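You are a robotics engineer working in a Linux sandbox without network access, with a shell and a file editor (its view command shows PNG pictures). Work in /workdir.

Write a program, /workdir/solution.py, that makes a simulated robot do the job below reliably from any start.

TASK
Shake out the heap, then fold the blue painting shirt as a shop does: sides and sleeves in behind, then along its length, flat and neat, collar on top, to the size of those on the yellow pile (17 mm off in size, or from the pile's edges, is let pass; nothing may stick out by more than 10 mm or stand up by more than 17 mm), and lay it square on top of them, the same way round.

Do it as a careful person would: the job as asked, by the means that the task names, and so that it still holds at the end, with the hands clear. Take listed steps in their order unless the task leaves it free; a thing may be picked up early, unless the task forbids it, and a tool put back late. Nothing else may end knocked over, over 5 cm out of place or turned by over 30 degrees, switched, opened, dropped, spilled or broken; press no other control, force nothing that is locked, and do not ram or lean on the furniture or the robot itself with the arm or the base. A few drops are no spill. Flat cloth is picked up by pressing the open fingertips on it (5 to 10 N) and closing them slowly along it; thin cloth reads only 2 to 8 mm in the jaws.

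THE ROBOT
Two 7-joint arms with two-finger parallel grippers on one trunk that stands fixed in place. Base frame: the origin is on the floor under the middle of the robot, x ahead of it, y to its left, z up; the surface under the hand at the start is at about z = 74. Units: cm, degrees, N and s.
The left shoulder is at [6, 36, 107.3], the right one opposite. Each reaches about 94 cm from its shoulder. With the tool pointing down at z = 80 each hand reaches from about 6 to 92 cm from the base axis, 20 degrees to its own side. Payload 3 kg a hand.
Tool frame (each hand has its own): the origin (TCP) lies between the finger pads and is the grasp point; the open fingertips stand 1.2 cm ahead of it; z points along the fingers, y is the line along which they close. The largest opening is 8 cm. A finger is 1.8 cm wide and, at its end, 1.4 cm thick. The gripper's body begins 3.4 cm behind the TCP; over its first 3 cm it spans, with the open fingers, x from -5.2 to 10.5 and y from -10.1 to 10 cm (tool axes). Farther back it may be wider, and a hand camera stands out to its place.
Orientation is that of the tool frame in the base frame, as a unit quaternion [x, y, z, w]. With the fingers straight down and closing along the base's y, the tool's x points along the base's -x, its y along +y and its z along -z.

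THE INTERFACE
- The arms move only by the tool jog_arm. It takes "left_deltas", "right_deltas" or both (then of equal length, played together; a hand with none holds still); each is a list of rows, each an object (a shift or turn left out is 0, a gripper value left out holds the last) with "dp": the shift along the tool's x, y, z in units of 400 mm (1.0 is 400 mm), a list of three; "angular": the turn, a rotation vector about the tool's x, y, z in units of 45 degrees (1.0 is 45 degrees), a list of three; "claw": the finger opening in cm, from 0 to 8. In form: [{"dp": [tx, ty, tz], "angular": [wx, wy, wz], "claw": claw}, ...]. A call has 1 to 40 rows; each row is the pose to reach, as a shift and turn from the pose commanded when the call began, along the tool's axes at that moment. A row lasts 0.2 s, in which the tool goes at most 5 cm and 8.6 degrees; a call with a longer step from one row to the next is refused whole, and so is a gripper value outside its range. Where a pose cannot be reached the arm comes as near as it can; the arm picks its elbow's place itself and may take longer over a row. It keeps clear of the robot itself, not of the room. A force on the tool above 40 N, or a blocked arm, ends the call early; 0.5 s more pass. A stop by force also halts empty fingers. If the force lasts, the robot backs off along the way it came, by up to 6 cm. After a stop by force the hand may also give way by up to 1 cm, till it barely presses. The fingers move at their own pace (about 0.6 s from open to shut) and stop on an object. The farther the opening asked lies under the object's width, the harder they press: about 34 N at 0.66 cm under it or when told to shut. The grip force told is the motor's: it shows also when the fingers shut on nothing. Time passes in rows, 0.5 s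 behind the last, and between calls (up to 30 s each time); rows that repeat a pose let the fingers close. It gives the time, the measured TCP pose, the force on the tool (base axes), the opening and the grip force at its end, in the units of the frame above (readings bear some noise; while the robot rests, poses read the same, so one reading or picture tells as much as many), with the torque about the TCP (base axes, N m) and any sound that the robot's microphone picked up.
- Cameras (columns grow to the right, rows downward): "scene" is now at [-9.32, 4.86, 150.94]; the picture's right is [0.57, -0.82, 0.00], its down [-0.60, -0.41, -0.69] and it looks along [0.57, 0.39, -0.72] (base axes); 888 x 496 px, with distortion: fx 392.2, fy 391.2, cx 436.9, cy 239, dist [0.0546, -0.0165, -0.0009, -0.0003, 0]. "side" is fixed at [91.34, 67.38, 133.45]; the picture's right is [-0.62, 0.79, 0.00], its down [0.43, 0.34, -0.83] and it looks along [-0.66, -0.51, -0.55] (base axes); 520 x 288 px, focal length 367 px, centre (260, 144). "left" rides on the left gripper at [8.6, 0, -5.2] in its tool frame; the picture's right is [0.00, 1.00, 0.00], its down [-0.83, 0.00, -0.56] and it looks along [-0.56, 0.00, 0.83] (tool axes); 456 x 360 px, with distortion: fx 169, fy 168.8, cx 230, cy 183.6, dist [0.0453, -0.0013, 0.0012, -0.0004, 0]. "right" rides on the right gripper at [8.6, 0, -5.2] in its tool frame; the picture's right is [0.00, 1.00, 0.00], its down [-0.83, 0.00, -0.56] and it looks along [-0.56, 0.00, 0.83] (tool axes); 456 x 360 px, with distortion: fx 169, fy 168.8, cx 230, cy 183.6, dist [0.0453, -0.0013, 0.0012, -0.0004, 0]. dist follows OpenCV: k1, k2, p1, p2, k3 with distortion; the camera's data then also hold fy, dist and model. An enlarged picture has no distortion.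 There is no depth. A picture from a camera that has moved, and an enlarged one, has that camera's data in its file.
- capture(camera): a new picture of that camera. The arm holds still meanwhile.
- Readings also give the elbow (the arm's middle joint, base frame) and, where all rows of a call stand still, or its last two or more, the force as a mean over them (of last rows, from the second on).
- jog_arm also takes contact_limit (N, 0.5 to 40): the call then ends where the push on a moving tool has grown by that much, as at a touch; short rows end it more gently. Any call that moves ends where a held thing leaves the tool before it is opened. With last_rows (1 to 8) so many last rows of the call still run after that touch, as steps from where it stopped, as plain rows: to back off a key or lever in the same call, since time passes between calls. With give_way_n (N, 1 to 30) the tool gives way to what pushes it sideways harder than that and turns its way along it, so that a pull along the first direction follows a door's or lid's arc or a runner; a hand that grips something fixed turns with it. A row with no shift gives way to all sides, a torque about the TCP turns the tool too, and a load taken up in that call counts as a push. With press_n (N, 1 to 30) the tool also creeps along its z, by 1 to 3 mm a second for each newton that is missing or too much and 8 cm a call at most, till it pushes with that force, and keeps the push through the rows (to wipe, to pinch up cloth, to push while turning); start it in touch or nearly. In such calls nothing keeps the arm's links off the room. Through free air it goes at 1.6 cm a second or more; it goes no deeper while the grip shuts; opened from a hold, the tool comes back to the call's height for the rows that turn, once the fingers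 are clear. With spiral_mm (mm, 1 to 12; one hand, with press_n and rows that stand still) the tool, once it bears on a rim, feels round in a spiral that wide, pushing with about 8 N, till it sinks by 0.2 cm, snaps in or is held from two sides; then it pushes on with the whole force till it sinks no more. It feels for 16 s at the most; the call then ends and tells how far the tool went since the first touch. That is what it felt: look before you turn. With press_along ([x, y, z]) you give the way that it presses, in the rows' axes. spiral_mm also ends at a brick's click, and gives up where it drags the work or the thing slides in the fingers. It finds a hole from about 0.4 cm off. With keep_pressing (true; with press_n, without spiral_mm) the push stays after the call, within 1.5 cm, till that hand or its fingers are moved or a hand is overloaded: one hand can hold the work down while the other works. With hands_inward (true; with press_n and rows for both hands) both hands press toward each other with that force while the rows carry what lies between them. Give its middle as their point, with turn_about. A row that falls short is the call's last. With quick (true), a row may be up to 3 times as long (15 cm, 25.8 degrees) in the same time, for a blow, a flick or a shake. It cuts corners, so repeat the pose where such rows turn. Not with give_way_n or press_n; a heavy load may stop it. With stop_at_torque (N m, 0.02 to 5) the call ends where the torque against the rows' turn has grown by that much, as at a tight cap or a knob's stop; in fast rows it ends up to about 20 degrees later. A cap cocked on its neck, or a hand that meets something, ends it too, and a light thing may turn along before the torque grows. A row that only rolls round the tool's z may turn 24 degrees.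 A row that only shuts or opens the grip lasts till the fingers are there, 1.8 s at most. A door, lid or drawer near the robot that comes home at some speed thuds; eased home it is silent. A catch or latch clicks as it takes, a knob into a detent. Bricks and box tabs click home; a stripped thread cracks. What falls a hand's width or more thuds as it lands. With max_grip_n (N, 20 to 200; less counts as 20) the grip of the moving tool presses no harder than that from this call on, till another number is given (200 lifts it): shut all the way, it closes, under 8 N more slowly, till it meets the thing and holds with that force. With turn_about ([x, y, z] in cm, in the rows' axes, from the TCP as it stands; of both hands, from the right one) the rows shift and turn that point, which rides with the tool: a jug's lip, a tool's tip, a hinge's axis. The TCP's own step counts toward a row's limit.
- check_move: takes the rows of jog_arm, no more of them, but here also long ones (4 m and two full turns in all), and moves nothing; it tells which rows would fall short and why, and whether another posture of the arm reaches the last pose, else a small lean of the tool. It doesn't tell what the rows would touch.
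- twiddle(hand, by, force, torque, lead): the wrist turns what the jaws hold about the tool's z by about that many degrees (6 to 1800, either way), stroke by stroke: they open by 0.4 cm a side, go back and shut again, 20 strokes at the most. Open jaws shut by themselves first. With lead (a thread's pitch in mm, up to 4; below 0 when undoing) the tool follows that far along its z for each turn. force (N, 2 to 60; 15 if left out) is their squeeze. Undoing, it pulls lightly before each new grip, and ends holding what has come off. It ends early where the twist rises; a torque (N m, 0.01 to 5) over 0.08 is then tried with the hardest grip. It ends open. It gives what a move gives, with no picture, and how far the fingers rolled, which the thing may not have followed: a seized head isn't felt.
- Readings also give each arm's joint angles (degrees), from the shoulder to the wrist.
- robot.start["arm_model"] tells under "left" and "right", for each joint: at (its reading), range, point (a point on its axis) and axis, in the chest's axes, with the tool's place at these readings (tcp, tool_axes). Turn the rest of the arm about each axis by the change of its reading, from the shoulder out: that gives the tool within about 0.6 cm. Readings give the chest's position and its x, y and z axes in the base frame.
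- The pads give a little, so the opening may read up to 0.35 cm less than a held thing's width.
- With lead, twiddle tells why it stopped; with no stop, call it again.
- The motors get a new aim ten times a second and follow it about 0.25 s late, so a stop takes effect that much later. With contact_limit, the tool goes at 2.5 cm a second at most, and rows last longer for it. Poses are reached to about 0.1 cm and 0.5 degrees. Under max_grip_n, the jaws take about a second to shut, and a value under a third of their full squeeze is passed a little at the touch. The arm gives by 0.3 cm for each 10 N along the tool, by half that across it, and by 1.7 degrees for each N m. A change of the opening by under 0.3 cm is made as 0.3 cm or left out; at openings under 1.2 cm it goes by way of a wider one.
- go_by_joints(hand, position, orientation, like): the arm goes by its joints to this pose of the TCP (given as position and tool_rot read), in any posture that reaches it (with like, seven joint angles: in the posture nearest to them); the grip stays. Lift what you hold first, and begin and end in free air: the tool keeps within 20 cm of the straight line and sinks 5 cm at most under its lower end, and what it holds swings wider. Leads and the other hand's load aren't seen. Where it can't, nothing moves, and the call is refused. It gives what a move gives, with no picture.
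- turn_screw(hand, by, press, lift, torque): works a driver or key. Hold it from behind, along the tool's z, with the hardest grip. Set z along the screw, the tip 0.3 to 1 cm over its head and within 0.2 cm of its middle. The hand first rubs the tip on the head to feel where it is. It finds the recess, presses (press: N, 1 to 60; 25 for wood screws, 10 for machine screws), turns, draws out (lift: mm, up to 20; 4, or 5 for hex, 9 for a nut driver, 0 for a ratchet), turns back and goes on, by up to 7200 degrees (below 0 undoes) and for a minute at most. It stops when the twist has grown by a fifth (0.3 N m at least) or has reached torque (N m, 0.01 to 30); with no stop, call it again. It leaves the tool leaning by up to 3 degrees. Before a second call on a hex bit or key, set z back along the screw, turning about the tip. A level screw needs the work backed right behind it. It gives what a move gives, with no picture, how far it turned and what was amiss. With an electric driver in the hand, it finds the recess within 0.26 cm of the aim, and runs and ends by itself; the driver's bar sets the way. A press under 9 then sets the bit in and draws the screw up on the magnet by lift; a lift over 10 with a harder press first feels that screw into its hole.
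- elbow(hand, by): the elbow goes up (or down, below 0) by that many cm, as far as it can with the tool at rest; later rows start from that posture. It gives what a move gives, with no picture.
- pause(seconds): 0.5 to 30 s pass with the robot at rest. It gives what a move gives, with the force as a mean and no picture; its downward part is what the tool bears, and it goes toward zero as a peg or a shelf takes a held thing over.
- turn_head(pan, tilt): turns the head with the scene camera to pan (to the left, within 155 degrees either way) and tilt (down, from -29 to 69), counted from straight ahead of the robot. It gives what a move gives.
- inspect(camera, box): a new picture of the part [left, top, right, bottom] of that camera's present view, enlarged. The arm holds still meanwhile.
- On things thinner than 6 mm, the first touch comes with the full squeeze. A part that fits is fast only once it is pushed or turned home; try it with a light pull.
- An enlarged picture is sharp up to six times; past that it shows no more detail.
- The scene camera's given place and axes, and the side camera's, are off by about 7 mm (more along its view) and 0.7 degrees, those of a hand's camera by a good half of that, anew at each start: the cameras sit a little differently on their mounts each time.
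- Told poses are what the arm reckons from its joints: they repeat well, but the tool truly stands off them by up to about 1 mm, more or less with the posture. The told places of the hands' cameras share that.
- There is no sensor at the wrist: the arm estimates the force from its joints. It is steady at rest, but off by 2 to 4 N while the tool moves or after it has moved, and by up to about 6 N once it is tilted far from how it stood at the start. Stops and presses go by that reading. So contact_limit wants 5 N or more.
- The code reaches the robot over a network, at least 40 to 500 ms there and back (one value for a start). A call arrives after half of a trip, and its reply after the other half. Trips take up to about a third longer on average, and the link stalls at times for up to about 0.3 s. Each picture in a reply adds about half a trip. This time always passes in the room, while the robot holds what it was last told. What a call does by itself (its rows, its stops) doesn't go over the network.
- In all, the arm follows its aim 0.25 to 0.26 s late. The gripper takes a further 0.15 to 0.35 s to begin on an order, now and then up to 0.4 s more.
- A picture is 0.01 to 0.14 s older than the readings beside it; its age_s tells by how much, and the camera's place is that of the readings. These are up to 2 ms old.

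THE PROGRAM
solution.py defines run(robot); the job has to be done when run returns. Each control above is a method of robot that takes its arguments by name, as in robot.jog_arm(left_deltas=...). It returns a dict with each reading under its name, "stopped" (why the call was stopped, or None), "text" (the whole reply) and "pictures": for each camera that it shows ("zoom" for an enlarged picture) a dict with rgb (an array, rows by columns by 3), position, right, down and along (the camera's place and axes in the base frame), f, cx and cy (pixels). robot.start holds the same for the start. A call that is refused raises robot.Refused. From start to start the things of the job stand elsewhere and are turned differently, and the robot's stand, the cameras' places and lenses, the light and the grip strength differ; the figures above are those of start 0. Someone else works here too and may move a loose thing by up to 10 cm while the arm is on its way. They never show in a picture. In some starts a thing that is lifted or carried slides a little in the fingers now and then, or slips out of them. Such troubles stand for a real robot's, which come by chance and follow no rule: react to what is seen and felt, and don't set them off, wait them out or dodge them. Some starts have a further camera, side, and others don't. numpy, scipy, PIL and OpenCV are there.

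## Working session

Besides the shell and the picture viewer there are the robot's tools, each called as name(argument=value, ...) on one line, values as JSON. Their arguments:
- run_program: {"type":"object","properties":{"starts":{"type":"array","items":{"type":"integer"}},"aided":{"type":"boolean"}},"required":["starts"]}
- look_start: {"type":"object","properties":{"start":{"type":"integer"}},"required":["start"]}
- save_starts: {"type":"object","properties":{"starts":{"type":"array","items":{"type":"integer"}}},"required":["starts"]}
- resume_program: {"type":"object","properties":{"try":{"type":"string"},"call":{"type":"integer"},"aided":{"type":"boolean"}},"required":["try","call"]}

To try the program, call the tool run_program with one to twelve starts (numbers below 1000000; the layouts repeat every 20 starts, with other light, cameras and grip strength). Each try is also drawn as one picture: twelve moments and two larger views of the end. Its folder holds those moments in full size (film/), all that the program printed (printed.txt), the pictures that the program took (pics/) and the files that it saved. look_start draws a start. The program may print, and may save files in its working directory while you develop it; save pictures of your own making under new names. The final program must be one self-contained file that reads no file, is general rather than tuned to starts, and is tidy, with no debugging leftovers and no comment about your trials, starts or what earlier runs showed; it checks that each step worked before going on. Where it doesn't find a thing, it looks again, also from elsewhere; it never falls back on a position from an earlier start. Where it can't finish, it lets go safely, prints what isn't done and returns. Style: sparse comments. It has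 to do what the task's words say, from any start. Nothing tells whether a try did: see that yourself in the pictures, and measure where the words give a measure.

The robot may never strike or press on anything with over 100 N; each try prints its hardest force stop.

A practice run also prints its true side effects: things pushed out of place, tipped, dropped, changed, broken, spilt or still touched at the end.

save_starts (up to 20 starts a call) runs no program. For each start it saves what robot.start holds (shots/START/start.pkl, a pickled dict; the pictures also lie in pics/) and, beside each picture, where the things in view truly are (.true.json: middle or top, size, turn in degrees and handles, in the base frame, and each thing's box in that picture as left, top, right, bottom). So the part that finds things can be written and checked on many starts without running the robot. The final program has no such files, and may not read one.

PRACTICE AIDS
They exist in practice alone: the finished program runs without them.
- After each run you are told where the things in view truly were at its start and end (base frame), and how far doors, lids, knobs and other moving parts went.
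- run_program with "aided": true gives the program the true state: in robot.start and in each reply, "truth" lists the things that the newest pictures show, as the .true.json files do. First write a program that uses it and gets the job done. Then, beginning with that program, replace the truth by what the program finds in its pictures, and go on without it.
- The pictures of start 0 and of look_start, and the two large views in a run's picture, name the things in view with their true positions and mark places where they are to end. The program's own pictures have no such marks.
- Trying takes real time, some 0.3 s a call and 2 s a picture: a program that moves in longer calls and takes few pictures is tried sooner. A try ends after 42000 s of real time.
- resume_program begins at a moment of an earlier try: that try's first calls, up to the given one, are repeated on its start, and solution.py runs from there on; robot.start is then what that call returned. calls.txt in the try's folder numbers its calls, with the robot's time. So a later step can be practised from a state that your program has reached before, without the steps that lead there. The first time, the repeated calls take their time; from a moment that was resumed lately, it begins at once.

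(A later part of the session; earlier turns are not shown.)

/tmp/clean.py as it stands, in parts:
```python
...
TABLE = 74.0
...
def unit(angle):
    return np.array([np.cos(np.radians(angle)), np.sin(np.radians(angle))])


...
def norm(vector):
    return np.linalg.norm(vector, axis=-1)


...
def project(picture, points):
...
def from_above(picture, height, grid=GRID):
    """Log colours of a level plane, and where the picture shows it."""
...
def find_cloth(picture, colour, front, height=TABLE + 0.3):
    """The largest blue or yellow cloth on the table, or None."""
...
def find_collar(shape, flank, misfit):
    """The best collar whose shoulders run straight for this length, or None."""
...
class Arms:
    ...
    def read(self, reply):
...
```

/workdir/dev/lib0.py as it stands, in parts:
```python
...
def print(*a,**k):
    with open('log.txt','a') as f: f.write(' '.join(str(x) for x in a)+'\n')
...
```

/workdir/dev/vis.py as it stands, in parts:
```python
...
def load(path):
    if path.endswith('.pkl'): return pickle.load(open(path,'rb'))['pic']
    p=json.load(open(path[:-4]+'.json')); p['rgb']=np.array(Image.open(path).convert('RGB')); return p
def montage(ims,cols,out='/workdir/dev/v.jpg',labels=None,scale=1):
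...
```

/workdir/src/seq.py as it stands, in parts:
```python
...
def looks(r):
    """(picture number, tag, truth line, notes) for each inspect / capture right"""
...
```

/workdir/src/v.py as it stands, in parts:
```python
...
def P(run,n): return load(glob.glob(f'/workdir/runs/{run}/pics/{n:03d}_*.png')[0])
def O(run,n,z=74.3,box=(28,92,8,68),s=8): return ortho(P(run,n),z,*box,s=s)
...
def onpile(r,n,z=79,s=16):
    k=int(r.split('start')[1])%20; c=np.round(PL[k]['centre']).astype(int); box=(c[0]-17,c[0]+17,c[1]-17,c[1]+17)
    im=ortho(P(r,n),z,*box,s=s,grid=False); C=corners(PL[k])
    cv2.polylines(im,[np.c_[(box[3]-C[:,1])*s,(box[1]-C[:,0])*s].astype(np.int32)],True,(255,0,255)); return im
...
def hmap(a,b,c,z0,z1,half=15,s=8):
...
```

View /workdir/dev/v1.jpg

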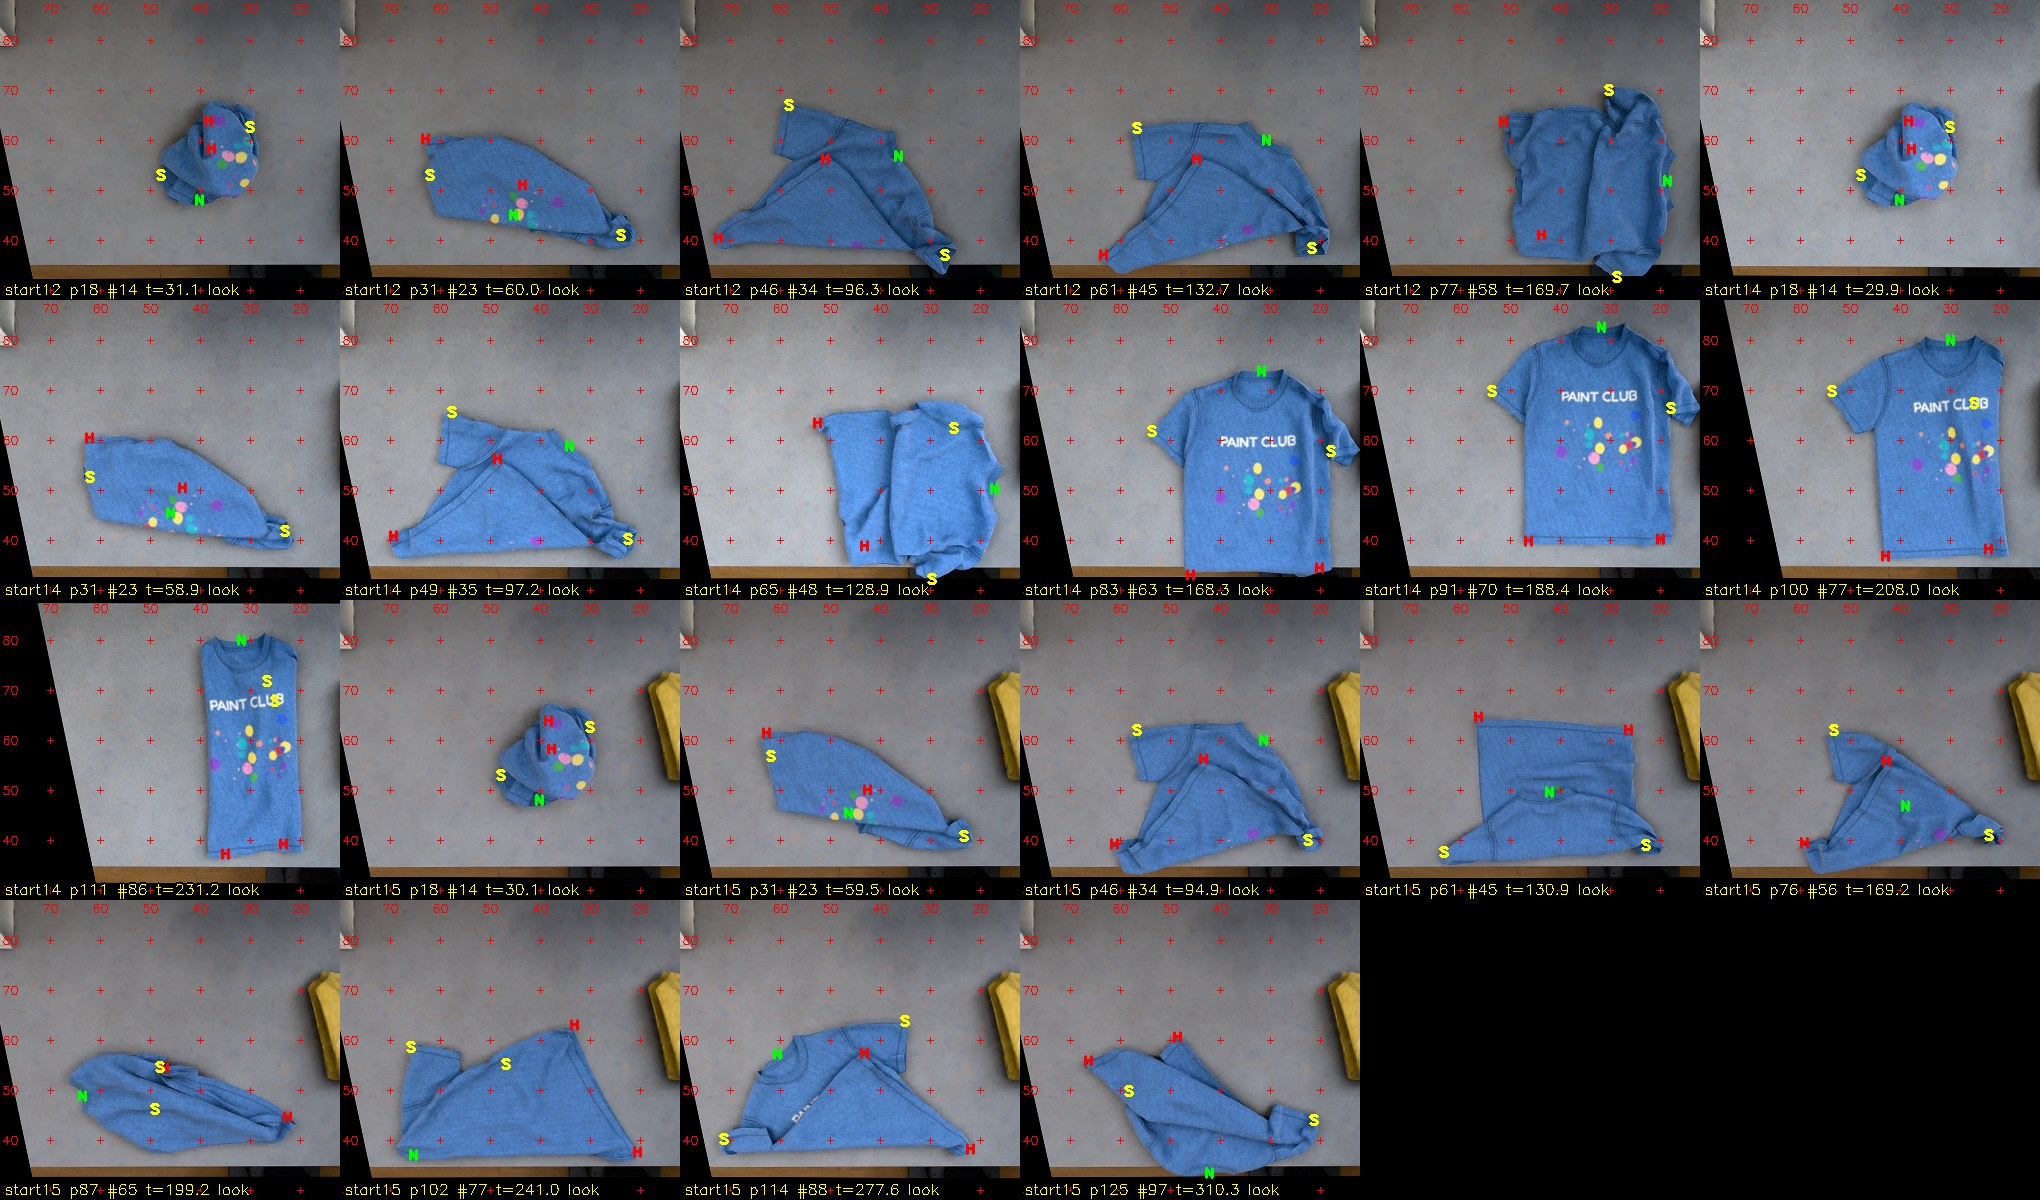

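View /workdir/dev/v.jpg

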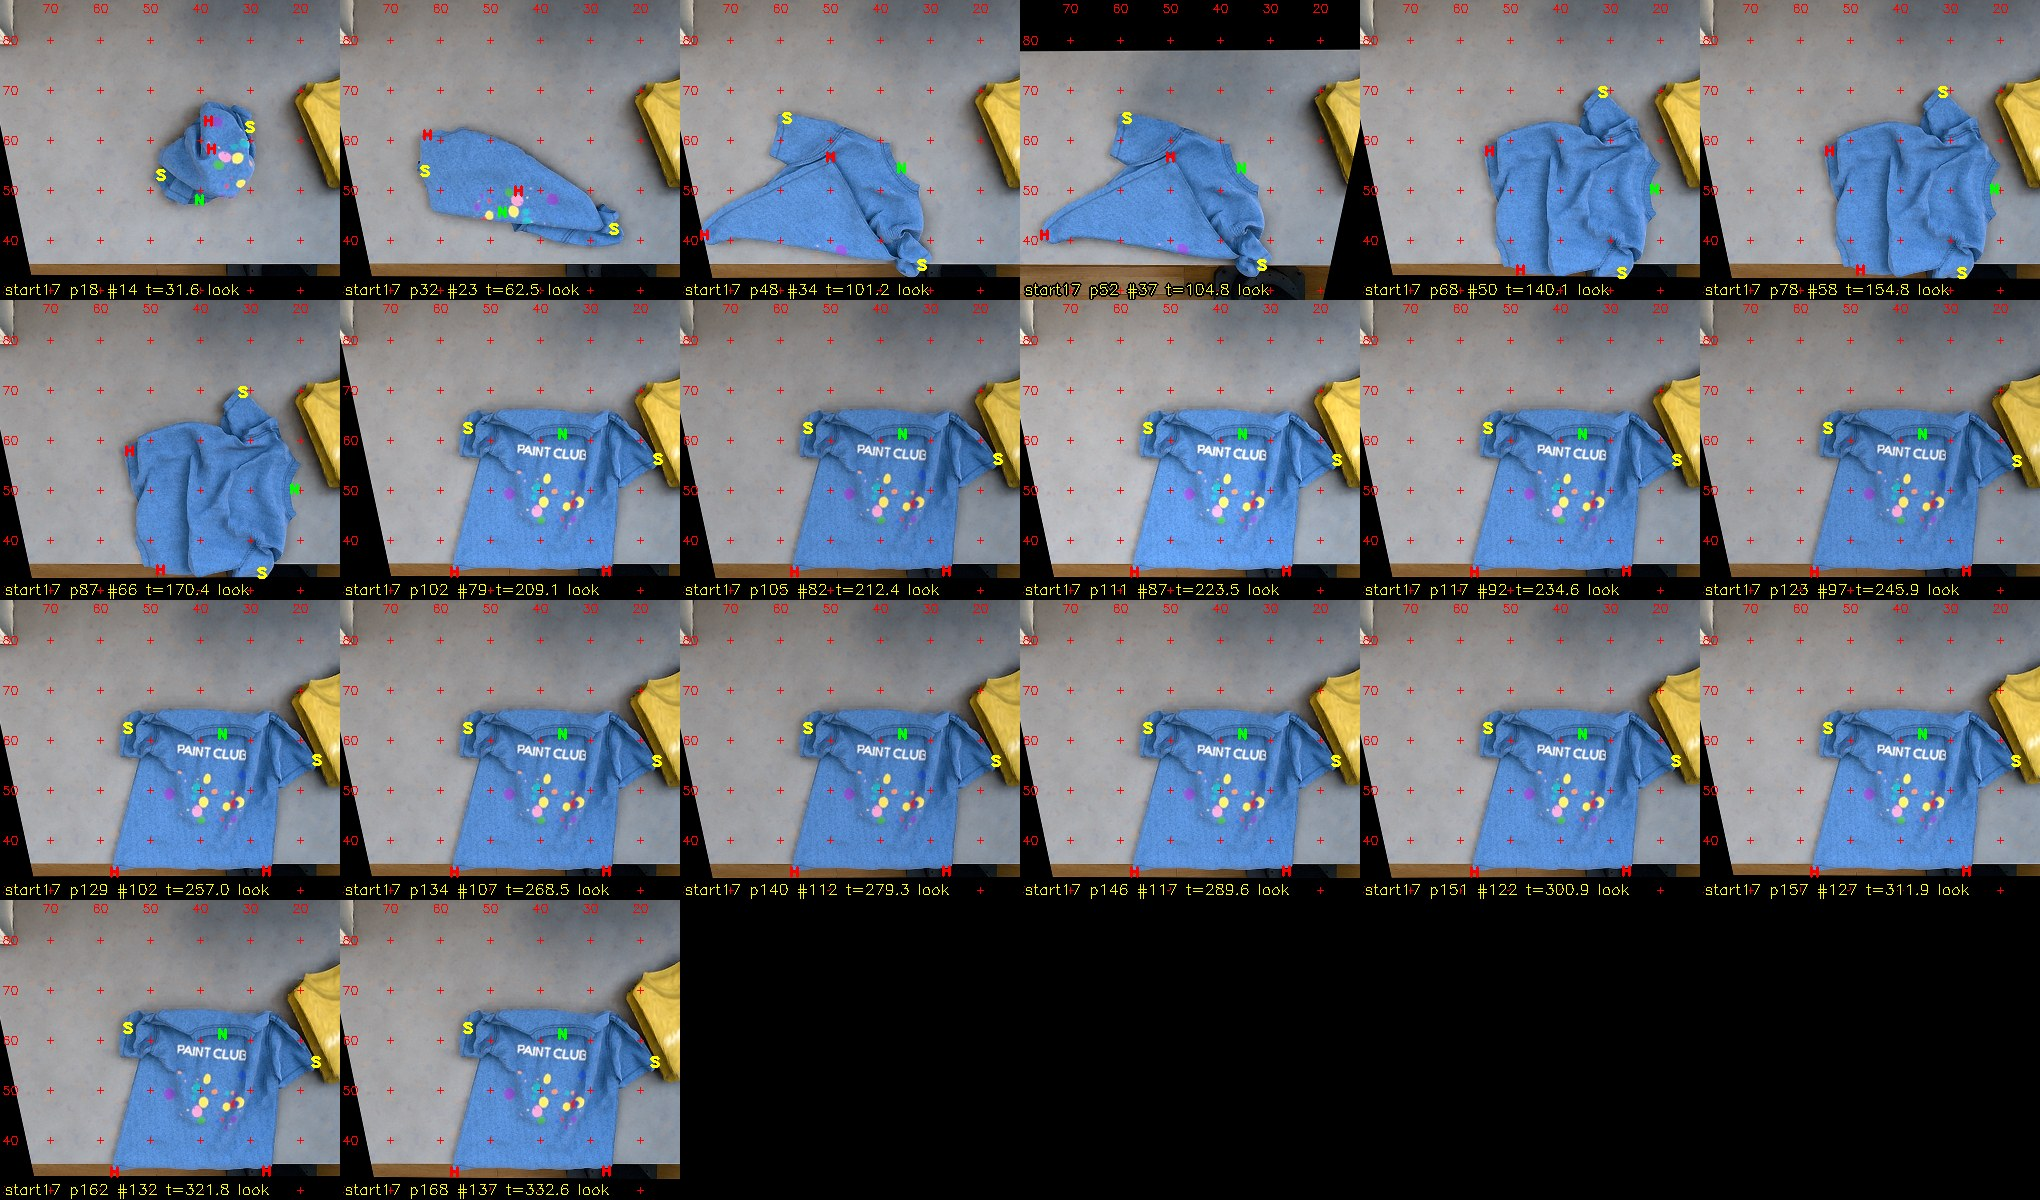

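```bash
cd /workdir/runs; for s in 12 14 15; do echo == $s; grep -E "area|pull_taut|spread \|.*77\.[0-9]\]|CHECK|beyond|Trying" 025_start$s/printed.txt | cut -c1-170; done; cd ../src; python3 - <<E
from v import *
from seq import looks
r='025_start14'; L=looks(r); print([(e[0],e[1][-30:],e[2][-10:]) for e in L][-10:])
ns=[e[0] for e in L if 'see_result' in e[1]]
st=[e[0] for e in L if 'stereo' in e[1]]
col,H=hmap(P(r,st[0]),P(r,st[1]),(62,2),78.2,83,half=14,s=9)
montage([O(r,n,box=(32,88,8,60),s=9) for n in (91,100,111)]+[onpile(r,n,79.5) for n in ns]+[col],4)
import pickle,glob,json
for k in range(20):
    t=json.load(open(glob.glob(f'/workdir/shots/{k}/pics/*scene.true.json')[0]))
    t=t if isinstance(t,list) else t.get('things',t)
    print(k,[x.get('neck') for x in t if 'blue painting' in x['name']],end=' ')
E
```

```text
== 12
   area 304 collar None loose (np.float64(15.6), [3.9, 7.0], [48.0, 38.0], -171)
   area 581 collar None loose (np.float64(15.3), [6.6, 8.2], [49.0, 63.0], -251)
#28 t=82.8 r=1430 shake_out/spread/pull_taut | l [64.7,68.8,117.8] w0.40 F[0,-3,-2] q[-33,13,87] | r [56.3,21.0,117.5] w0.36 F[2,2,0] q[4,-1,78] stopped in row 11 (left h
#31 t=90.0 r=1599 shake_out/spread | l [40.1,70.4,77.2] w0.38 F[0,-4,1] q[-22,33,19] | r [40.0,22.8,77.3] w0.36 F[1,1,0] q[1,-6,20] 
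   area 852 collar None loose None
#39 t=119.8 r=2153 shake_out/spread/pull_taut | l [64.5,69.9,117.8] w0.53 F[-1,-8,0] q[-36,15,87] | r [55.9,21.0,117.8] w0.20 F[2,5,0] q[-11,8,77] 
#42 t=126.9 r=2377 shake_out/spread | l [40.1,71.7,77.2] w0.51 F[2,-5,-1] q[-25,34,21] | r [39.9,22.9,77.3] w0.20 F[2,4,0] q[-8,12,19] 
   area 882 collar 2.8 loose (np.float64(2.8), [8.1, 8.1], [61.0, 31.0], -31)
   area 1004 collar 2.6 loose (np.float64(2.6), [7.9, 7.9], [52.0, 17.0], -93)
  #59 CHECK take_shoulders/descend: left hand would fall short: row 4 (row 4: the arm would meet the other arm; short by 8.4 cm and 6.0 degrees; another posture of the ar
  #60 CHECK take_shoulders/descend: left hand would fall short: row 5 (row 5: the arm would meet the other arm; short by 6.8 cm and 5.0 degrees; another posture of the ar
Trying again, as a move was stopped: stopped in row 22 (left hand): the arm was blocked (arm near the other arm); the commanded pose is now the measured one.
Trying again, as the right hand fell short.
== 14
   area 306 collar None loose (np.float64(14.2), [3.9, 7.2], [47.0, 38.0], -172)
   area 589 collar None loose (np.float64(18.5), [7.6, 8.2], [48.0, 62.0], -251)
#28 t=81.9 r=1440 shake_out/spread/pull_taut | l [64.5,70.1,117.7] w0.43 F[1,-4,-1] q[-59,29,90] | r [56.3,21.0,117.4] w0.45 F[-1,4,-1] q[-7,6,79] 
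#31 t=89.1 r=1607 shake_out/spread | l [39.7,71.8,77.4] w0.42 F[2,-3,1] q[-45,58,31] | r [39.7,22.7,77.0] w0.45 F[-3,2,-2] q[-6,8,19] 
   area 881 collar 4.8 loose (np.float64(4.8), [8.2, 8.1], [59.0, 34.0], -41)
   area 1000 collar 2.9 loose (np.float64(2.9), [8.3, 8.1], [50.0, 16.0], -96)
  #49 CHECK take_shoulders/descend: left hand would fall short: row 4 (row 4: the arm would meet the other arm; short by 6.9 cm and 5.0 degrees; another posture of the ar
  #50 CHECK take_shoulders/descend: left hand would fall short: row 4 (row 4: the arm would meet the other arm; short by 5.8 cm and 4.0 degrees; another posture of the ar
  #51 CHECK take_shoulders/descend: left hand would fall short: row 4 (row 4: the arm would meet the other arm; short by 6.9 cm and 5.0 degrees; another posture of the ar
   area 1227 collar 6.1 loose (np.float64(6.1), [8.1, 8.2], [74.0, 32.0], 1)
   area 1334 collar 4.1 loose (np.float64(4.1), [8.1, 8.2], [83.0, 31.0], 3)
   beyond [0.5 0.7 0.  1.3]
   beyond [0.4 0.9 0.1 1.3]
   beyond [0.4 0.9 0.1 1.1]
== 15
   area 300 collar None loose (np.float64(14.3), [3.9, 7.3], [48.0, 38.0], -171)
   area 562 collar None loose None
#28 t=80.6 r=1435 shake_out/spread/pull_taut | l [64.5,70.4,117.7] w0.46 F[0,-5,-1] q[-28,11,86] | r [56.2,21.3,117.7] w0.33 F[1,7,-1] q[-2,3,79] 
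#31 t=87.9 r=1629 shake_out/spread | l [40.1,71.6,77.3] w0.44 F[0,-5,0] q[-21,30,20] | r [40.1,22.7,77.3] w0.33 F[-1,4,-1] q[-3,2,19] 
   area 811 collar None loose None
#39 t=117.3 r=2215 shake_out/spread/pull_taut | l [64.1,67.4,117.6] w0.40 F[0,-4,-1] q[-33,12,84] | r [56.4,21.1,117.5] w0.29 F[-2,6,1] q[-11,9,78] stopped in row 13 (lef
#42 t=124.7 r=2472 shake_out/spread | l [40.0,69.2,77.2] w0.40 F[1,-3,-1] q[-23,33,18] | r [39.9,22.8,77.0] w0.29 F[2,4,2] q[-7,10,20] 
   area 913 collar None loose None
#50 t=155.3 r=3096 shake_out/spread/pull_taut | l [64.6,68.8,117.6] w0.42 F[-1,-5,0] q[-37,15,86] | r [56.2,21.1,117.7] w0.33 F[1,6,-1] q[-24,17,78] stopped in row 13 (le
#53 t=162.5 r=3278 shake_out/spread | l [40.0,70.2,77.3] w0.42 F[0,-3,0] q[-25,36,21] | r [40.1,22.8,77.4] w0.33 F[0,6,0] q[-16,26,21] 
   area 580 collar None loose None
   area 590 collar None loose None
#70 t=222.8 r=4685 shake_out/spread/pull_taut | l [65.0,69.7,117.7] w0.37 F[0,-2,0] q[-40,18,88] | r [55.9,21.2,117.8] w0.35 F[2,4,0] q[-36,24,80] stopped in row 12 (left
#73 t=230.1 r=4902 shake_out/spread | l [40.0,71.2,77.2] w0.35 F[1,-2,-1] q[-29,39,22] | r [40.0,22.7,77.1] w0.35 F[1,2,-1] q[-24,38,25] 
   area 927 collar None loose None
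#82 t=262.1 r=5456 shake_out/spread/pull_taut | l [64.8,70.2,117.8] w0.35 F[-1,-2,0] q[-45,20,88] | r [56.0,21.2,117.9] w0.33 F[2,1,-1] q[11,-6,78] 
#85 t=270.4 r=5650 shake_out/spread | l [40.2,71.4,77.1] w0.33 F[2,-1,-1] q[-33,44,25] | r [39.9,22.7,77.4] w0.33 F[-2,2,0] q[5,-11,20] 
   area 842 collar 6.4 loose (np.float64(6.4), [8.2, 8.2], [57.0, 61.0], 46)
   area 682 collar None loose None
#102 t=334.1 r=6769 shake_out/spread/pull_taut | l [64.9,70.2,117.8] w0.42 F[1,-2,0] q[-41,18,89] | r [56.0,20.9,117.6] w0.31 F[0,4,0] q[-2,2,76] 
#105 t=342.1 r=6948 shake_out/spread | l [40.2,72.1,77.3] w0.42 F[0,-1,0] q[-31,42,24] | r [39.9,22.8,77.5] w0.29 F[2,1,0] q[-3,2,19] 
[(108, 'left lay_on_pile/see_pile/look', 'top_z=77.5'), (111, 'e/measure_strip/see_shirt/look', 'top_z=77.5'), (117, 'snap scene', ''), (119, 'snap scene', ''), (121, 'snap scene', ''), (123, '_up/see_result/see_result/look', 'top_z=82.5'), (129, '_up/see_result/see_result/look', 'top_z=81.4'), (136, '_up/see_result/see_result/look', 'top_z=81.4'), (138, 'inspect left stereo', 'top_z=81.4'), (141, 'inspect left stereo', 'top_z=81.4')]
0 [[48.0, 40.4, 74.4]] 1 [[67.0, 37.6, 74.4]] 2 [[48.0, 40.4, 74.4]] 3 [[67.0, 37.6, 74.4]] 4 [[67.0, 37.6, 74.4]] 5 [[48.0, 40.4, 74.4]] 6 [[48.0, 40.4, 74.4]] 7 [[48.0, 40.4, 74.4]] 8 [[67.0, 37.6, 74.4]] 9 [[48.0, 40.4, 74.4]] 10 [[67.0, 37.6, 74.4]] 11 [[48.0, 40.4, 74.4]] 12 [[48.0, 40.4, 74.4]] 13 [[48.0, 40.4, 74.4]] 14 [[48.0, 40.4, 74.4]] 15 [[48.0, 40.4, 74.4]] 16 [[48.0, 40.4, 74.4]] 17 [[48.0, 40.4, 74.4]] 18 [[48.0, 40.4, 74.4]] 19 [[67.0, 37.6, 74.4]] 
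```

View /workdir/dev/v.jpg

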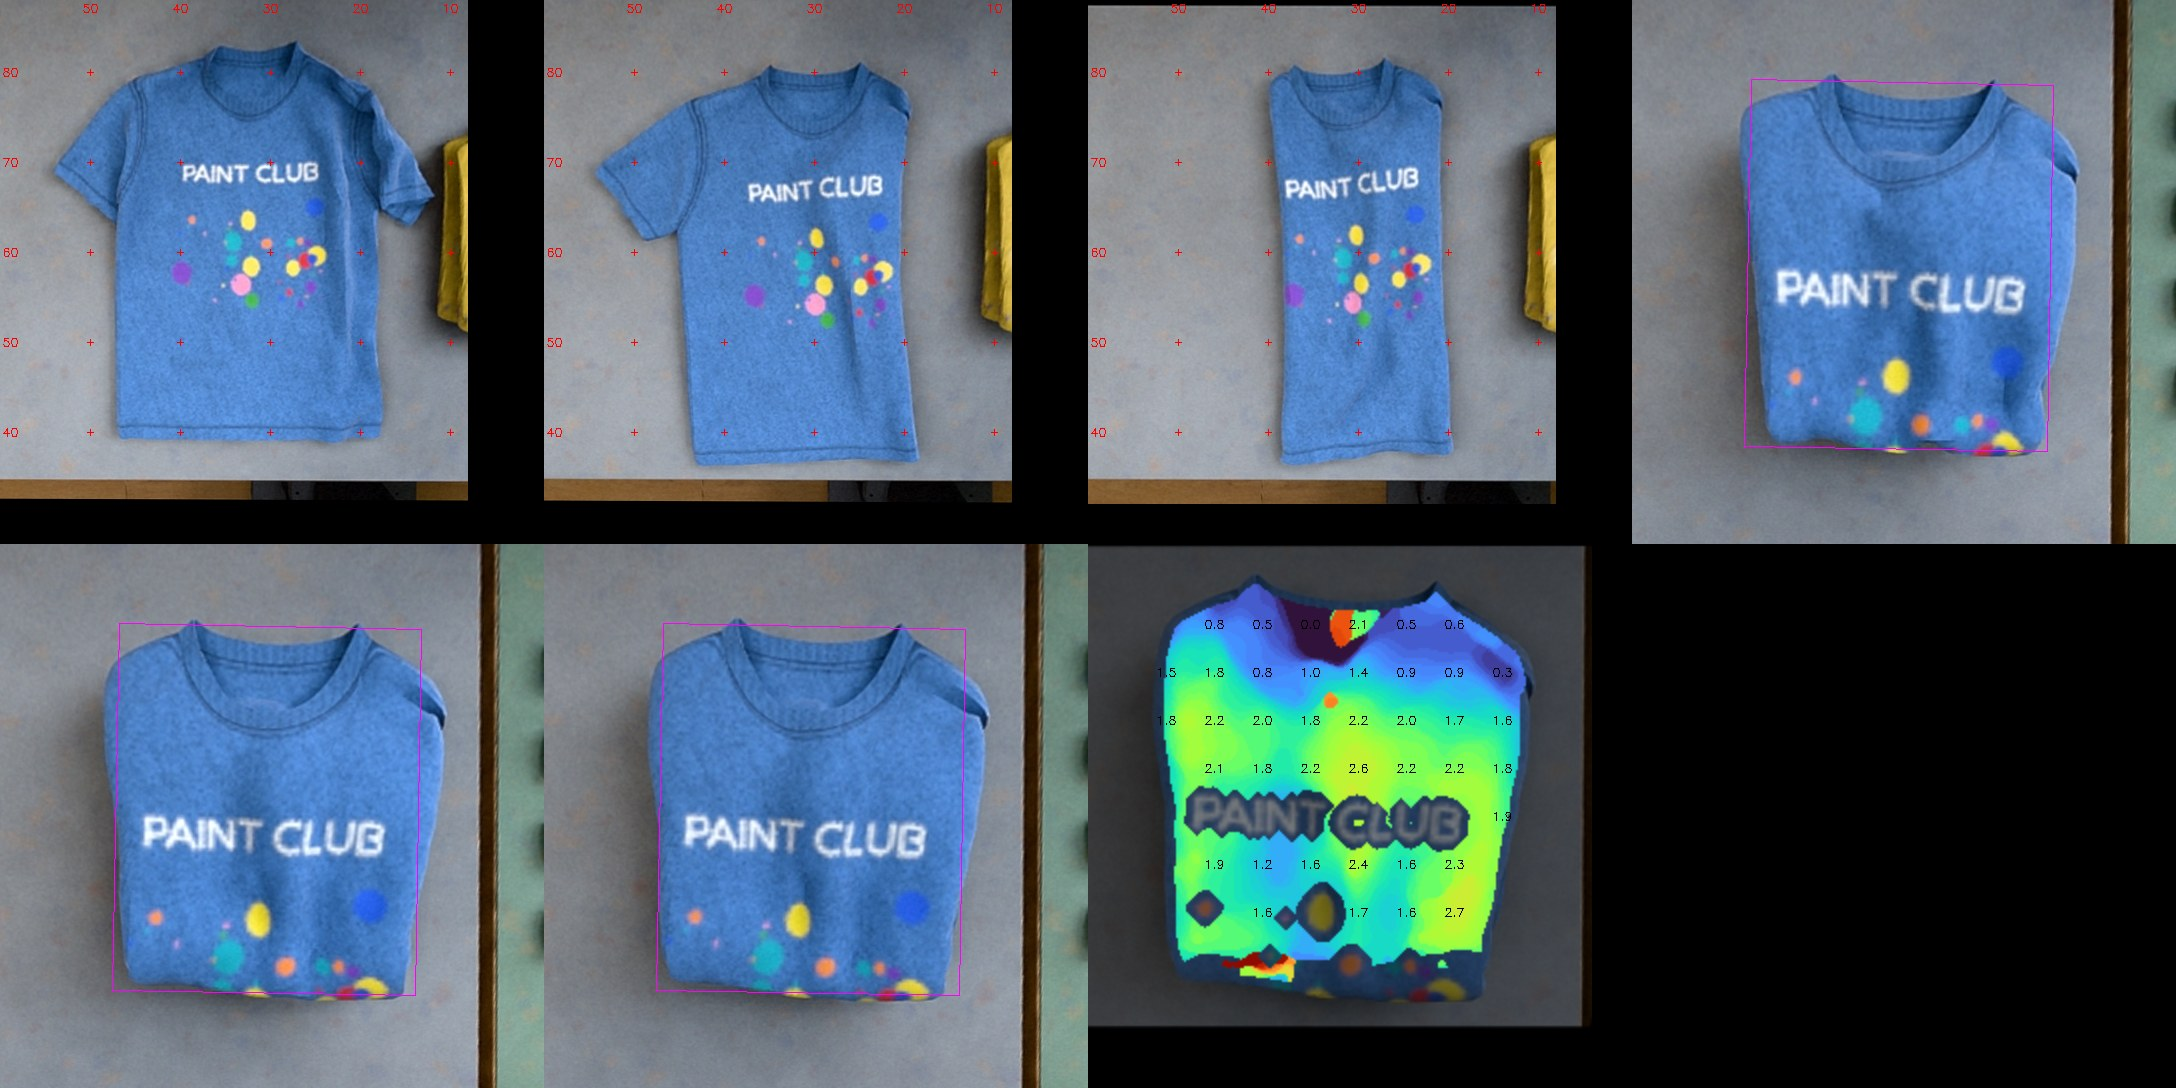

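```bash
cd /workdir/src; cat > faces.py <<'E'
import glob,json,pickle,sys
from v import *
exec(open('/tmp/clean.py').read())
import vis
S=[]
for f in sorted(glob.glob('/workdir/runs/0*/pics/*_zoom.png')):
    r=f.split('/')[3]
    if int(r[:3])<4: continue
    p=vis.load(f)
    if p['position'][2]<108 or p['along'][2]>-.9: continue
    try: sh=find_cloth(p,'blue',34.7)
    except Exception as e: continue
    if not sh or sh.mask.sum()*.04<400: continue
    c=find_collar(sh,0,14)
    if c: S.append((f,c.middle,c.facing,c.misfit,c.back,c.flanks))
pickle.dump(S,open('/workdir/dev/faces.pkl','wb')); print(len(S))
ims=[];lab=[]
for i,(f,m,fa,mis,b,fl) in enumerate(S):
    a,bb=np.meshgrid(np.arange(2,-10,-.07),np.arange(8,-8,-.07),indexing='ij')
    g=m+a[...,None]*unit(fa)+bb[...,None]*unit(fa+90)
    p=vis.load(f); px=project(p,np.dstack([g,np.full(a.shape,74.4)])); ims.append(cv2.remap(p['rgb'],px,None,cv2.INTER_CUBIC)); lab.append(f'{i} {f[14:17]} {f[23:25]} p{f[-12:-9]} {mis:.0f}')
montage(ims,9,labels=lab)
E
python3 faces.py
```

```text
99
```

View /workdir/dev/v.jpg

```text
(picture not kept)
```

```bash
cd /workdir/src; python3 - <<'E'
from v import *
C=[('025_start12',46),('025_start15',46),('024_start0',48),('024_start13',46),('024_start6',46),('025_start14',49),('025_start15',76),('024_start1',78)]
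montage([O(r,n,box=(32,70,16,56),s=12) for r,n in C],4,labels=[f'{r} {n}' for r,n in C])
E
```

```text
(no output)
```

View /workdir/dev/v.jpg

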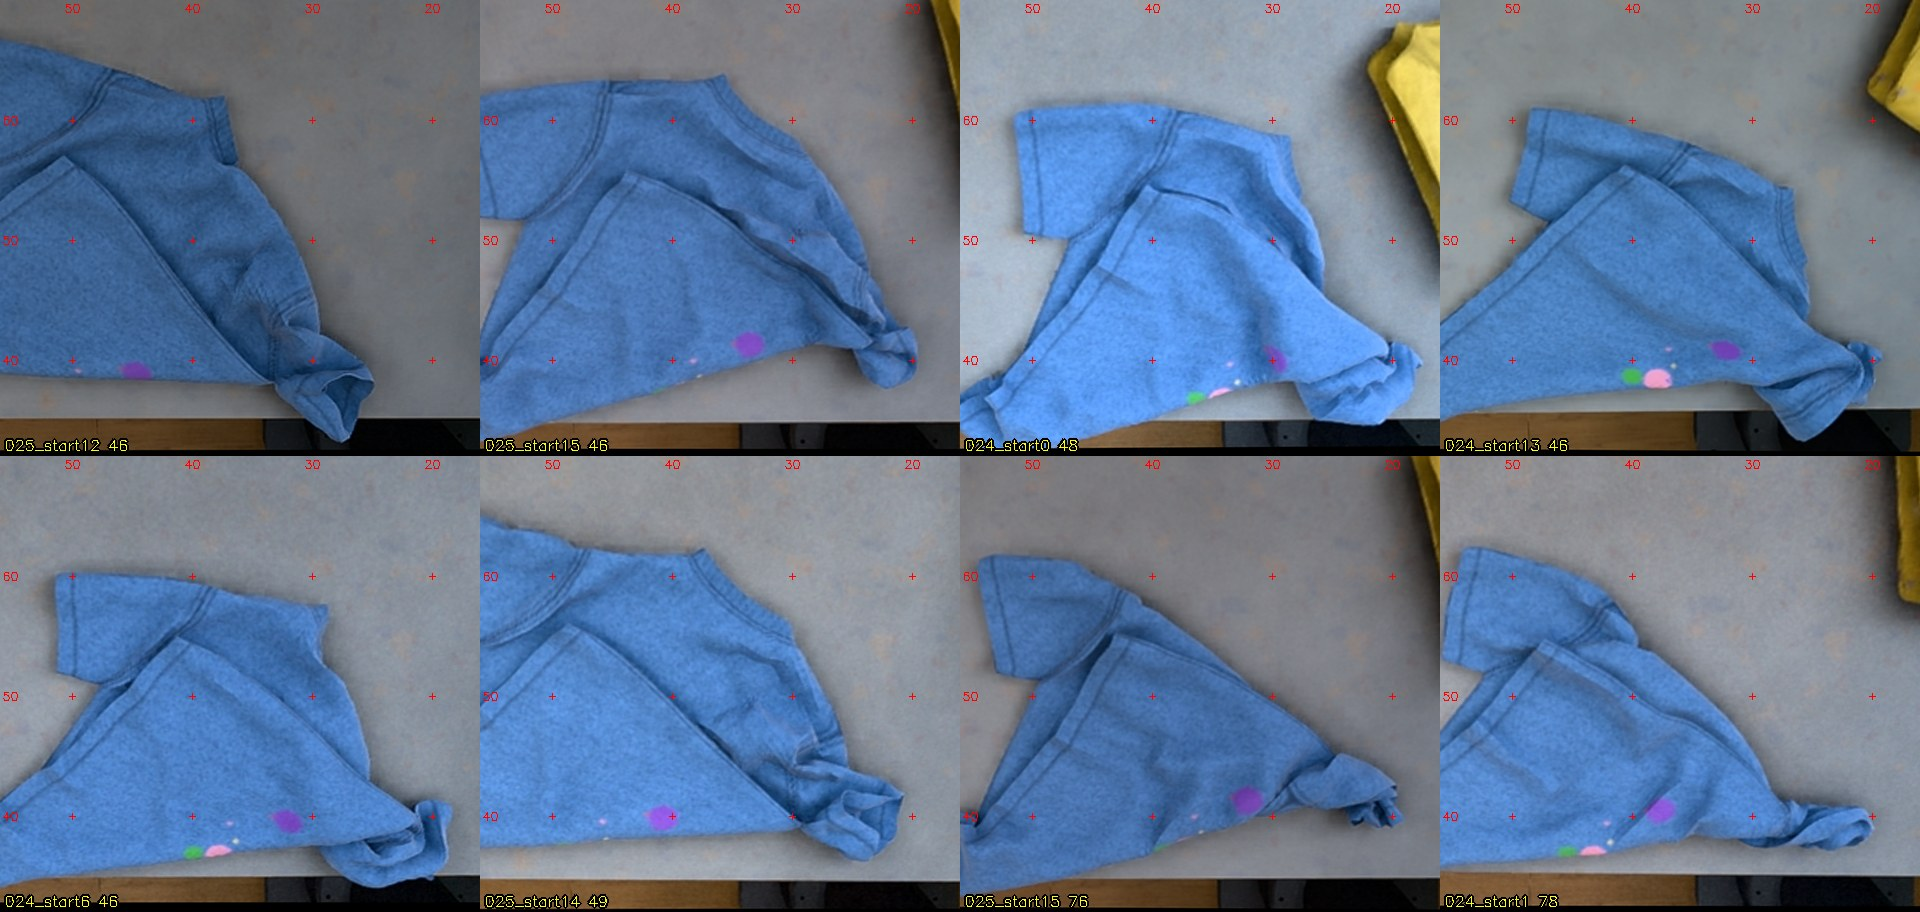

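```bash
cd /workdir/src; cat > faces2.py <<'E'
import pickle,time
from v import *
exec(open('/tmp/clean.py').read())
import vis
S=pickle.load(open('/workdir/dev/faces.pkl','rb'))
def score(p,m,fa):
    depth, across = np.meshgrid(np.arange(0, 9, 0.1), np.arange(-8, 8, 0.1), indexing='ij')
    grid = m - depth[..., None] * unit(fa) + across[..., None] * unit(fa + 90)
    light = from_above(p, TABLE + 0.4, grid)[0][...,2]
    seams = np.clip(ndi.gaussian_filter(light, 3.5) - ndi.gaussian_filter(light, 1), -0.03, 0.03)/.03
    t = np.radians(np.linspace(-75, 75, 40))
    return max((ndi.map_coordinates(seams, [10*(1.7+b*np.cos(t)), 10*(8+s+a*np.sin(t))], order=1).mean(),round(a,1),round(b,1),round(s,1))
        for a,b,s in product(np.arange(5,6.5,.2),np.arange(3.2,5.5,.2),np.arange(-.6,.7,.3)))
F={0,1,2,61,63,65,68,*range(70,79),*range(84,93)}; X={59,60,66,67,69,83,93}
R=[(score(vis.load(f),m,fa),i) for i,(f,m,fa,*_) in enumerate(S)]
for name,sel in (('front',lambda i:i in F),('false',lambda i:i in X),('back',lambda i:i not in F|X)):
    print(name,' '.join(f'{i}:{s[0]:.2f}' for s,i in sorted(R) if sel(i)))
print([(float(s[1]),float(s[2]),float(s[3])) for s,i in R if i in F])
E
python3 faces2.py
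```

```text
front 89:0.35 90:0.36 91:0.36 2:0.39 85:0.43 84:0.43 88:0.48 61:0.50 0:0.54 1:0.54 87:0.57 63:0.76 65:0.79 78:0.85 92:0.86 70:0.87 86:0.87 73:0.87 75:0.87 77:0.88 68:0.88 76:0.91 74:0.92 72:0.96 71:0.96
false 67:0.10 93:0.15 66:0.17 83:0.23 69:0.40 59:0.52 60:0.53
back 98:0.08 33:0.10 29:0.10 96:0.10 32:0.11 27:0.11 4:0.12 31:0.12 20:0.12 97:0.12 21:0.12 38:0.12 13:0.12 18:0.13 53:0.13 25:0.13 42:0.13 28:0.13 34:0.14 23:0.14 30:0.14 54:0.14 35:0.14 10:0.14 26:0.15 16:0.15 41:0.15 79:0.15 37:0.15 19:0.16 36:0.16 24:0.16 17:0.16 40:0.16 50:0.17 12:0.17 14:0.17 7:0.17 39:0.17 6:0.17 15:0.17 22:0.17 48:0.17 49:0.17 8:0.17 5:0.18 52:0.19 62:0.19 11:0.19 9:0.20 56:0.20 3:0.20 58:0.21 57:0.22 55:0.23 43:0.23 95:0.24 46:0.24 44:0.25 47:0.27 94:0.30 45:0.31 51:0.32 81:0.32 82:0.43 64:0.56 80:0.68
[(5.0, 4.8, -0.3), (5.0, 4.6, -0.3), (5.0, 4.4, -0.3), (5.6, 3.6, 0.3), (5.6, 5.4, 0.0), (5.4, 4.8, 0.0), (5.2, 4.0, -0.6), (5.4, 5.0, 0.6), (5.2, 4.6, 0.3), (5.2, 4.8, 0.3), (5.4, 4.8, 0.3), (5.2, 4.4, 0.0), (6.2, 5.0, 0.3), (6.2, 5.4, 0.3), (6.0, 5.4, 0.3), (5.8, 5.4, 0.3), (5.4, 5.2, 0.6), (6.0, 5.4, 0.3), (5.6, 5.4, -0.3), (5.8, 5.4, -0.6), (5.0, 4.0, 0.3), (5.0, 4.4, 0.3), (5.0, 4.2, 0.0), (5.0, 5.0, 0.6), (5.2, 4.8, -0.3)]
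```

```bash
cd /workdir/src; cat > faces2.py <<'E'
import pickle,time,sys
from v import *
exec(open('/tmp/clean.py').read())
import vis
S=pickle.load(open('/workdir/dev/faces.pkl','rb')); PS=[vis.load(s[0]) for s in S]
def score(p,m,fa,n=24,off=4,cap=.04,T=72,sm=1.5):
    turn, out = np.meshgrid(np.radians(np.linspace(-T, T, n)), np.arange(-1.6, 1.6, 0.08), indexing='ij')
    grid = m - (1.7 + (4.6 + out) * np.cos(turn))[..., None] * unit(fa) + ((5.4 + out) * np.sin(turn))[..., None] * unit(fa + 90)
    light = ndi.gaussian_filter(from_above(p, TABLE + 0.4, grid)[0].mean(-1), (sm,0.5))
    dark = np.clip((np.minimum(light[:, :-2*off], light[:, 2*off:]) - light[:, off:-off]) / cap, 0, 1)
    best = 0 * dark[0]
    for row in dark: best = ndi.maximum_filter1d(best, 3) + row
    return best.max()/n
F={0,1,2,61,63,65,68,*range(70,79),*range(84,93)}; X={59,60,66,67,69,83,93}
for kw in [{},dict(n=40),dict(n=40,cap=.06),dict(n=40,sm=1),dict(n=60,sm=2,cap=.06),dict(n=40,off=5,cap=.08,sm=1),dict(n=40,off=3,cap=.05,sm=1)]:
    R=sorted((score(p,m,fa,**kw),i) for i,(p,(f,m,fa,*_)) in enumerate(zip(PS,S))); print(kw)
    f=lambda l:' '.join(f'{i}:{s:.2f}' for s,i in l)
    print('  front',f([r for r in R if r[1] in F][:9]),'\n  false',f([r for r in R if r[1] in X]),'\n  back',f([r for r in R if r[1] not in F|X][-6:]))
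E
python3 faces2.py
```

```text
{}
  front 84:0.38 61:0.52 0:0.61 2:0.62 87:0.64 1:0.70 85:0.73 89:0.73 88:0.74 
  false 67:0.20 83:0.26 93:0.32 66:0.34 69:0.40 60:0.49 59:0.71 
  back 5:0.33 28:0.36 45:0.36 81:0.40 40:0.41 80:0.44
{'n': 40}
  front 84:0.52 2:0.59 61:0.70 88:0.71 89:0.73 87:0.74 90:0.74 91:0.77 0:0.80 
  false 67:0.24 83:0.30 69:0.37 93:0.42 66:0.50 59:0.75 60:0.76 
  back 32:0.37 82:0.38 40:0.39 28:0.41 81:0.43 80:0.54
{'n': 40, 'cap': 0.06}
  front 84:0.44 2:0.55 61:0.66 88:0.69 89:0.69 87:0.72 90:0.73 91:0.74 0:0.75 
  false 67:0.16 83:0.25 69:0.27 93:0.28 66:0.48 60:0.67 59:0.69 
  back 32:0.24 40:0.27 28:0.28 82:0.28 81:0.36 80:0.40
{'n': 40, 'sm': 1}
  front 84:0.54 2:0.60 61:0.70 88:0.70 89:0.72 90:0.73 87:0.74 91:0.74 0:0.82 
  false 67:0.27 83:0.33 69:0.40 93:0.45 66:0.49 59:0.77 60:0.77 
  back 32:0.38 40:0.39 28:0.41 82:0.41 81:0.44 80:0.55
{'n': 60, 'sm': 2, 'cap': 0.06}
  front 84:0.55 2:0.61 88:0.68 89:0.69 90:0.72 91:0.74 87:0.76 85:0.80 61:0.81 
  false 67:0.17 83:0.26 69:0.30 93:0.30 66:0.55 60:0.76 59:0.78 
  back 32:0.27 64:0.27 28:0.29 82:0.34 81:0.38 80:0.53
{'n': 40, 'off': 5, 'cap': 0.08, 'sm': 1}
  front 84:0.49 2:0.55 88:0.68 61:0.69 89:0.69 90:0.72 87:0.72 91:0.72 85:0.77 
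  false 67:0.14 69:0.26 83:0.26 93:0.27 66:0.50 60:0.70 59:0.71 
  back 64:0.23 28:0.24 95:0.26 82:0.30 81:0.38 80:0.42
{'n': 40, 'off': 3, 'cap': 0.05, 'sm': 1}
  front 84:0.40 2:0.54 61:0.55 89:0.66 88:0.68 87:0.70 90:0.70 91:0.71 0:0.71 
  false 67:0.18 83:0.22 93:0.28 69:0.28 66:0.43 60:0.54 59:0.57 
  back 56:0.24 32:0.25 28:0.26 40:0.26 80:0.29 81:0.30
```

```bash
cd /workdir/src; python3 - <<'E'
from v import *
exec(open('/tmp/clean.py').read())
ims=[]
for r,n in (('025_start14',18),('025_start17',18),('024_start1',18)):
    box=(44,72,25,53); s=24; im=O(r,n,74.6,box=box,s=s); sh=find_cloth(P(r,n),'blue',34.7); o=sh.outline
    a=o[norm(o-sh.centre).argmax()]; b=o[norm(o-a).argmax()]
    for p,c in ((a,(255,0,0)),(b,(0,255,0))): cv2.circle(im,(int((box[3]-p[1])*s),int((box[1]-p[0])*s)),6,c,2)
    print(a,b,norm(a-sh.centre),norm(b-sh.centre)); ims.append(im)
montage(ims,3)
E
grep -n "let_go" /tmp/b.txt | head -20; grep -c . /tmp/a.txt; tail -40 /tmp/a.txt | cut -c1-150 | head -30
```

```text
[65.46039351 29.34720878] [47.95136036 46.26500944] 12.367882254676397 11.981125329960085
[65.77500681 30.08672145] [48.26580545 46.55839728] 12.166469867308207 11.879542425560778
[49.58311829 48.49055523] [66.83576907 31.9090919 ] 12.14495738931484 11.786293622157542
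34: 117.6 lay_out/recover/let_go                        n=3 gap=11 [57.1 50.9 75.4] [51.5 28.5 86. ] 
35: 119.3 lay_out/recover/let_go/release                n=5 gap=11 [57.1 50.9 83.4] [51.5 28.5 86. ] 
40: 135.9 lay_out/recover/let_go                        n=3 gap=13 [57.3 50.8 86. ] [51.6 28.5 75.4] 
41: 137.6 lay_out/recover/let_go/release                n=5 gap=11 [57.3 50.8 86. ] [51.6 28.5 83.4] 
65: 220.5 recover/let_go                                n=1 gap=49 [ 66.4  38.  114.3] [ 60. -28. 100.] 
82: 274.9 recover/let_go                                n=1 gap=49 [ 66.4  38.  114.3] [ 60. -28. 100.] 
130: 447.6 insist/recover/let_go                         n=3 gap=-8 [79.6 28.3 75.4] [41.9 31.5 86. ] 
131: 449.3 insist/recover/let_go/release                 n=5 gap=-8 [79.6 28.3 83.4] [41.9 31.5 86. ] 
136: 465.8 insist/recover/let_go                         n=3 gap=-8 [79.9 28.5 75.4] [41.9 31.7 86. ] 
137: 467.5 insist/recover/let_go/release                 n=5 gap=-8 [79.9 28.5 83.4] [41.9 31.7 86. ] 
160: 556.9 recover/let_go                                n=1 gap=20 [ 69.8   7.7 102.3] [ 60. -28. 100.] 
208: 733.3 insist/recover/let_go                         n=3 gap=-6 [78.2 25.8 75.4] [40.1 27.8 86. ] 
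209: 735.0 insist/recover/let_go/release                 n=5 gap=-6 [78.2 25.8 83.4] [40.1 27.8 86. ] 
239: 861.0 recover/let_go                                n=1 gap=20 [ 69.8   7.7 102.3] [ 60. -28. 100.] 
320:1174.2 let_go                                        n=1 gap=20 [ 69.8   7.7 102.3] [ 60. -28. 100.] 
390
   30 l[-11,-4] r[11,-4] lay_flat 
   31 l[0,-2] tug 
   32 l[8,-4] r[7,-42] fold_behind 
   33 l[-9,-5] r[-9,-42] fold_behind 
   34 l[-8,-24] r[6,-24] lay_on_pile 
   35 
   36 
   37 
   38 
   39 
   40 lNone rNone 
   41 
   42 
   43 lNone rNone 
   44 
   45 
   46 lNone rNone 
   47 
   48 
   49 lNone rNone 
   50 
   51 
   52 lNone rNone 
   53 
   54 
   55 lNone rNone 
   56 
   57 
   58 lNone rNone 
   59 
```

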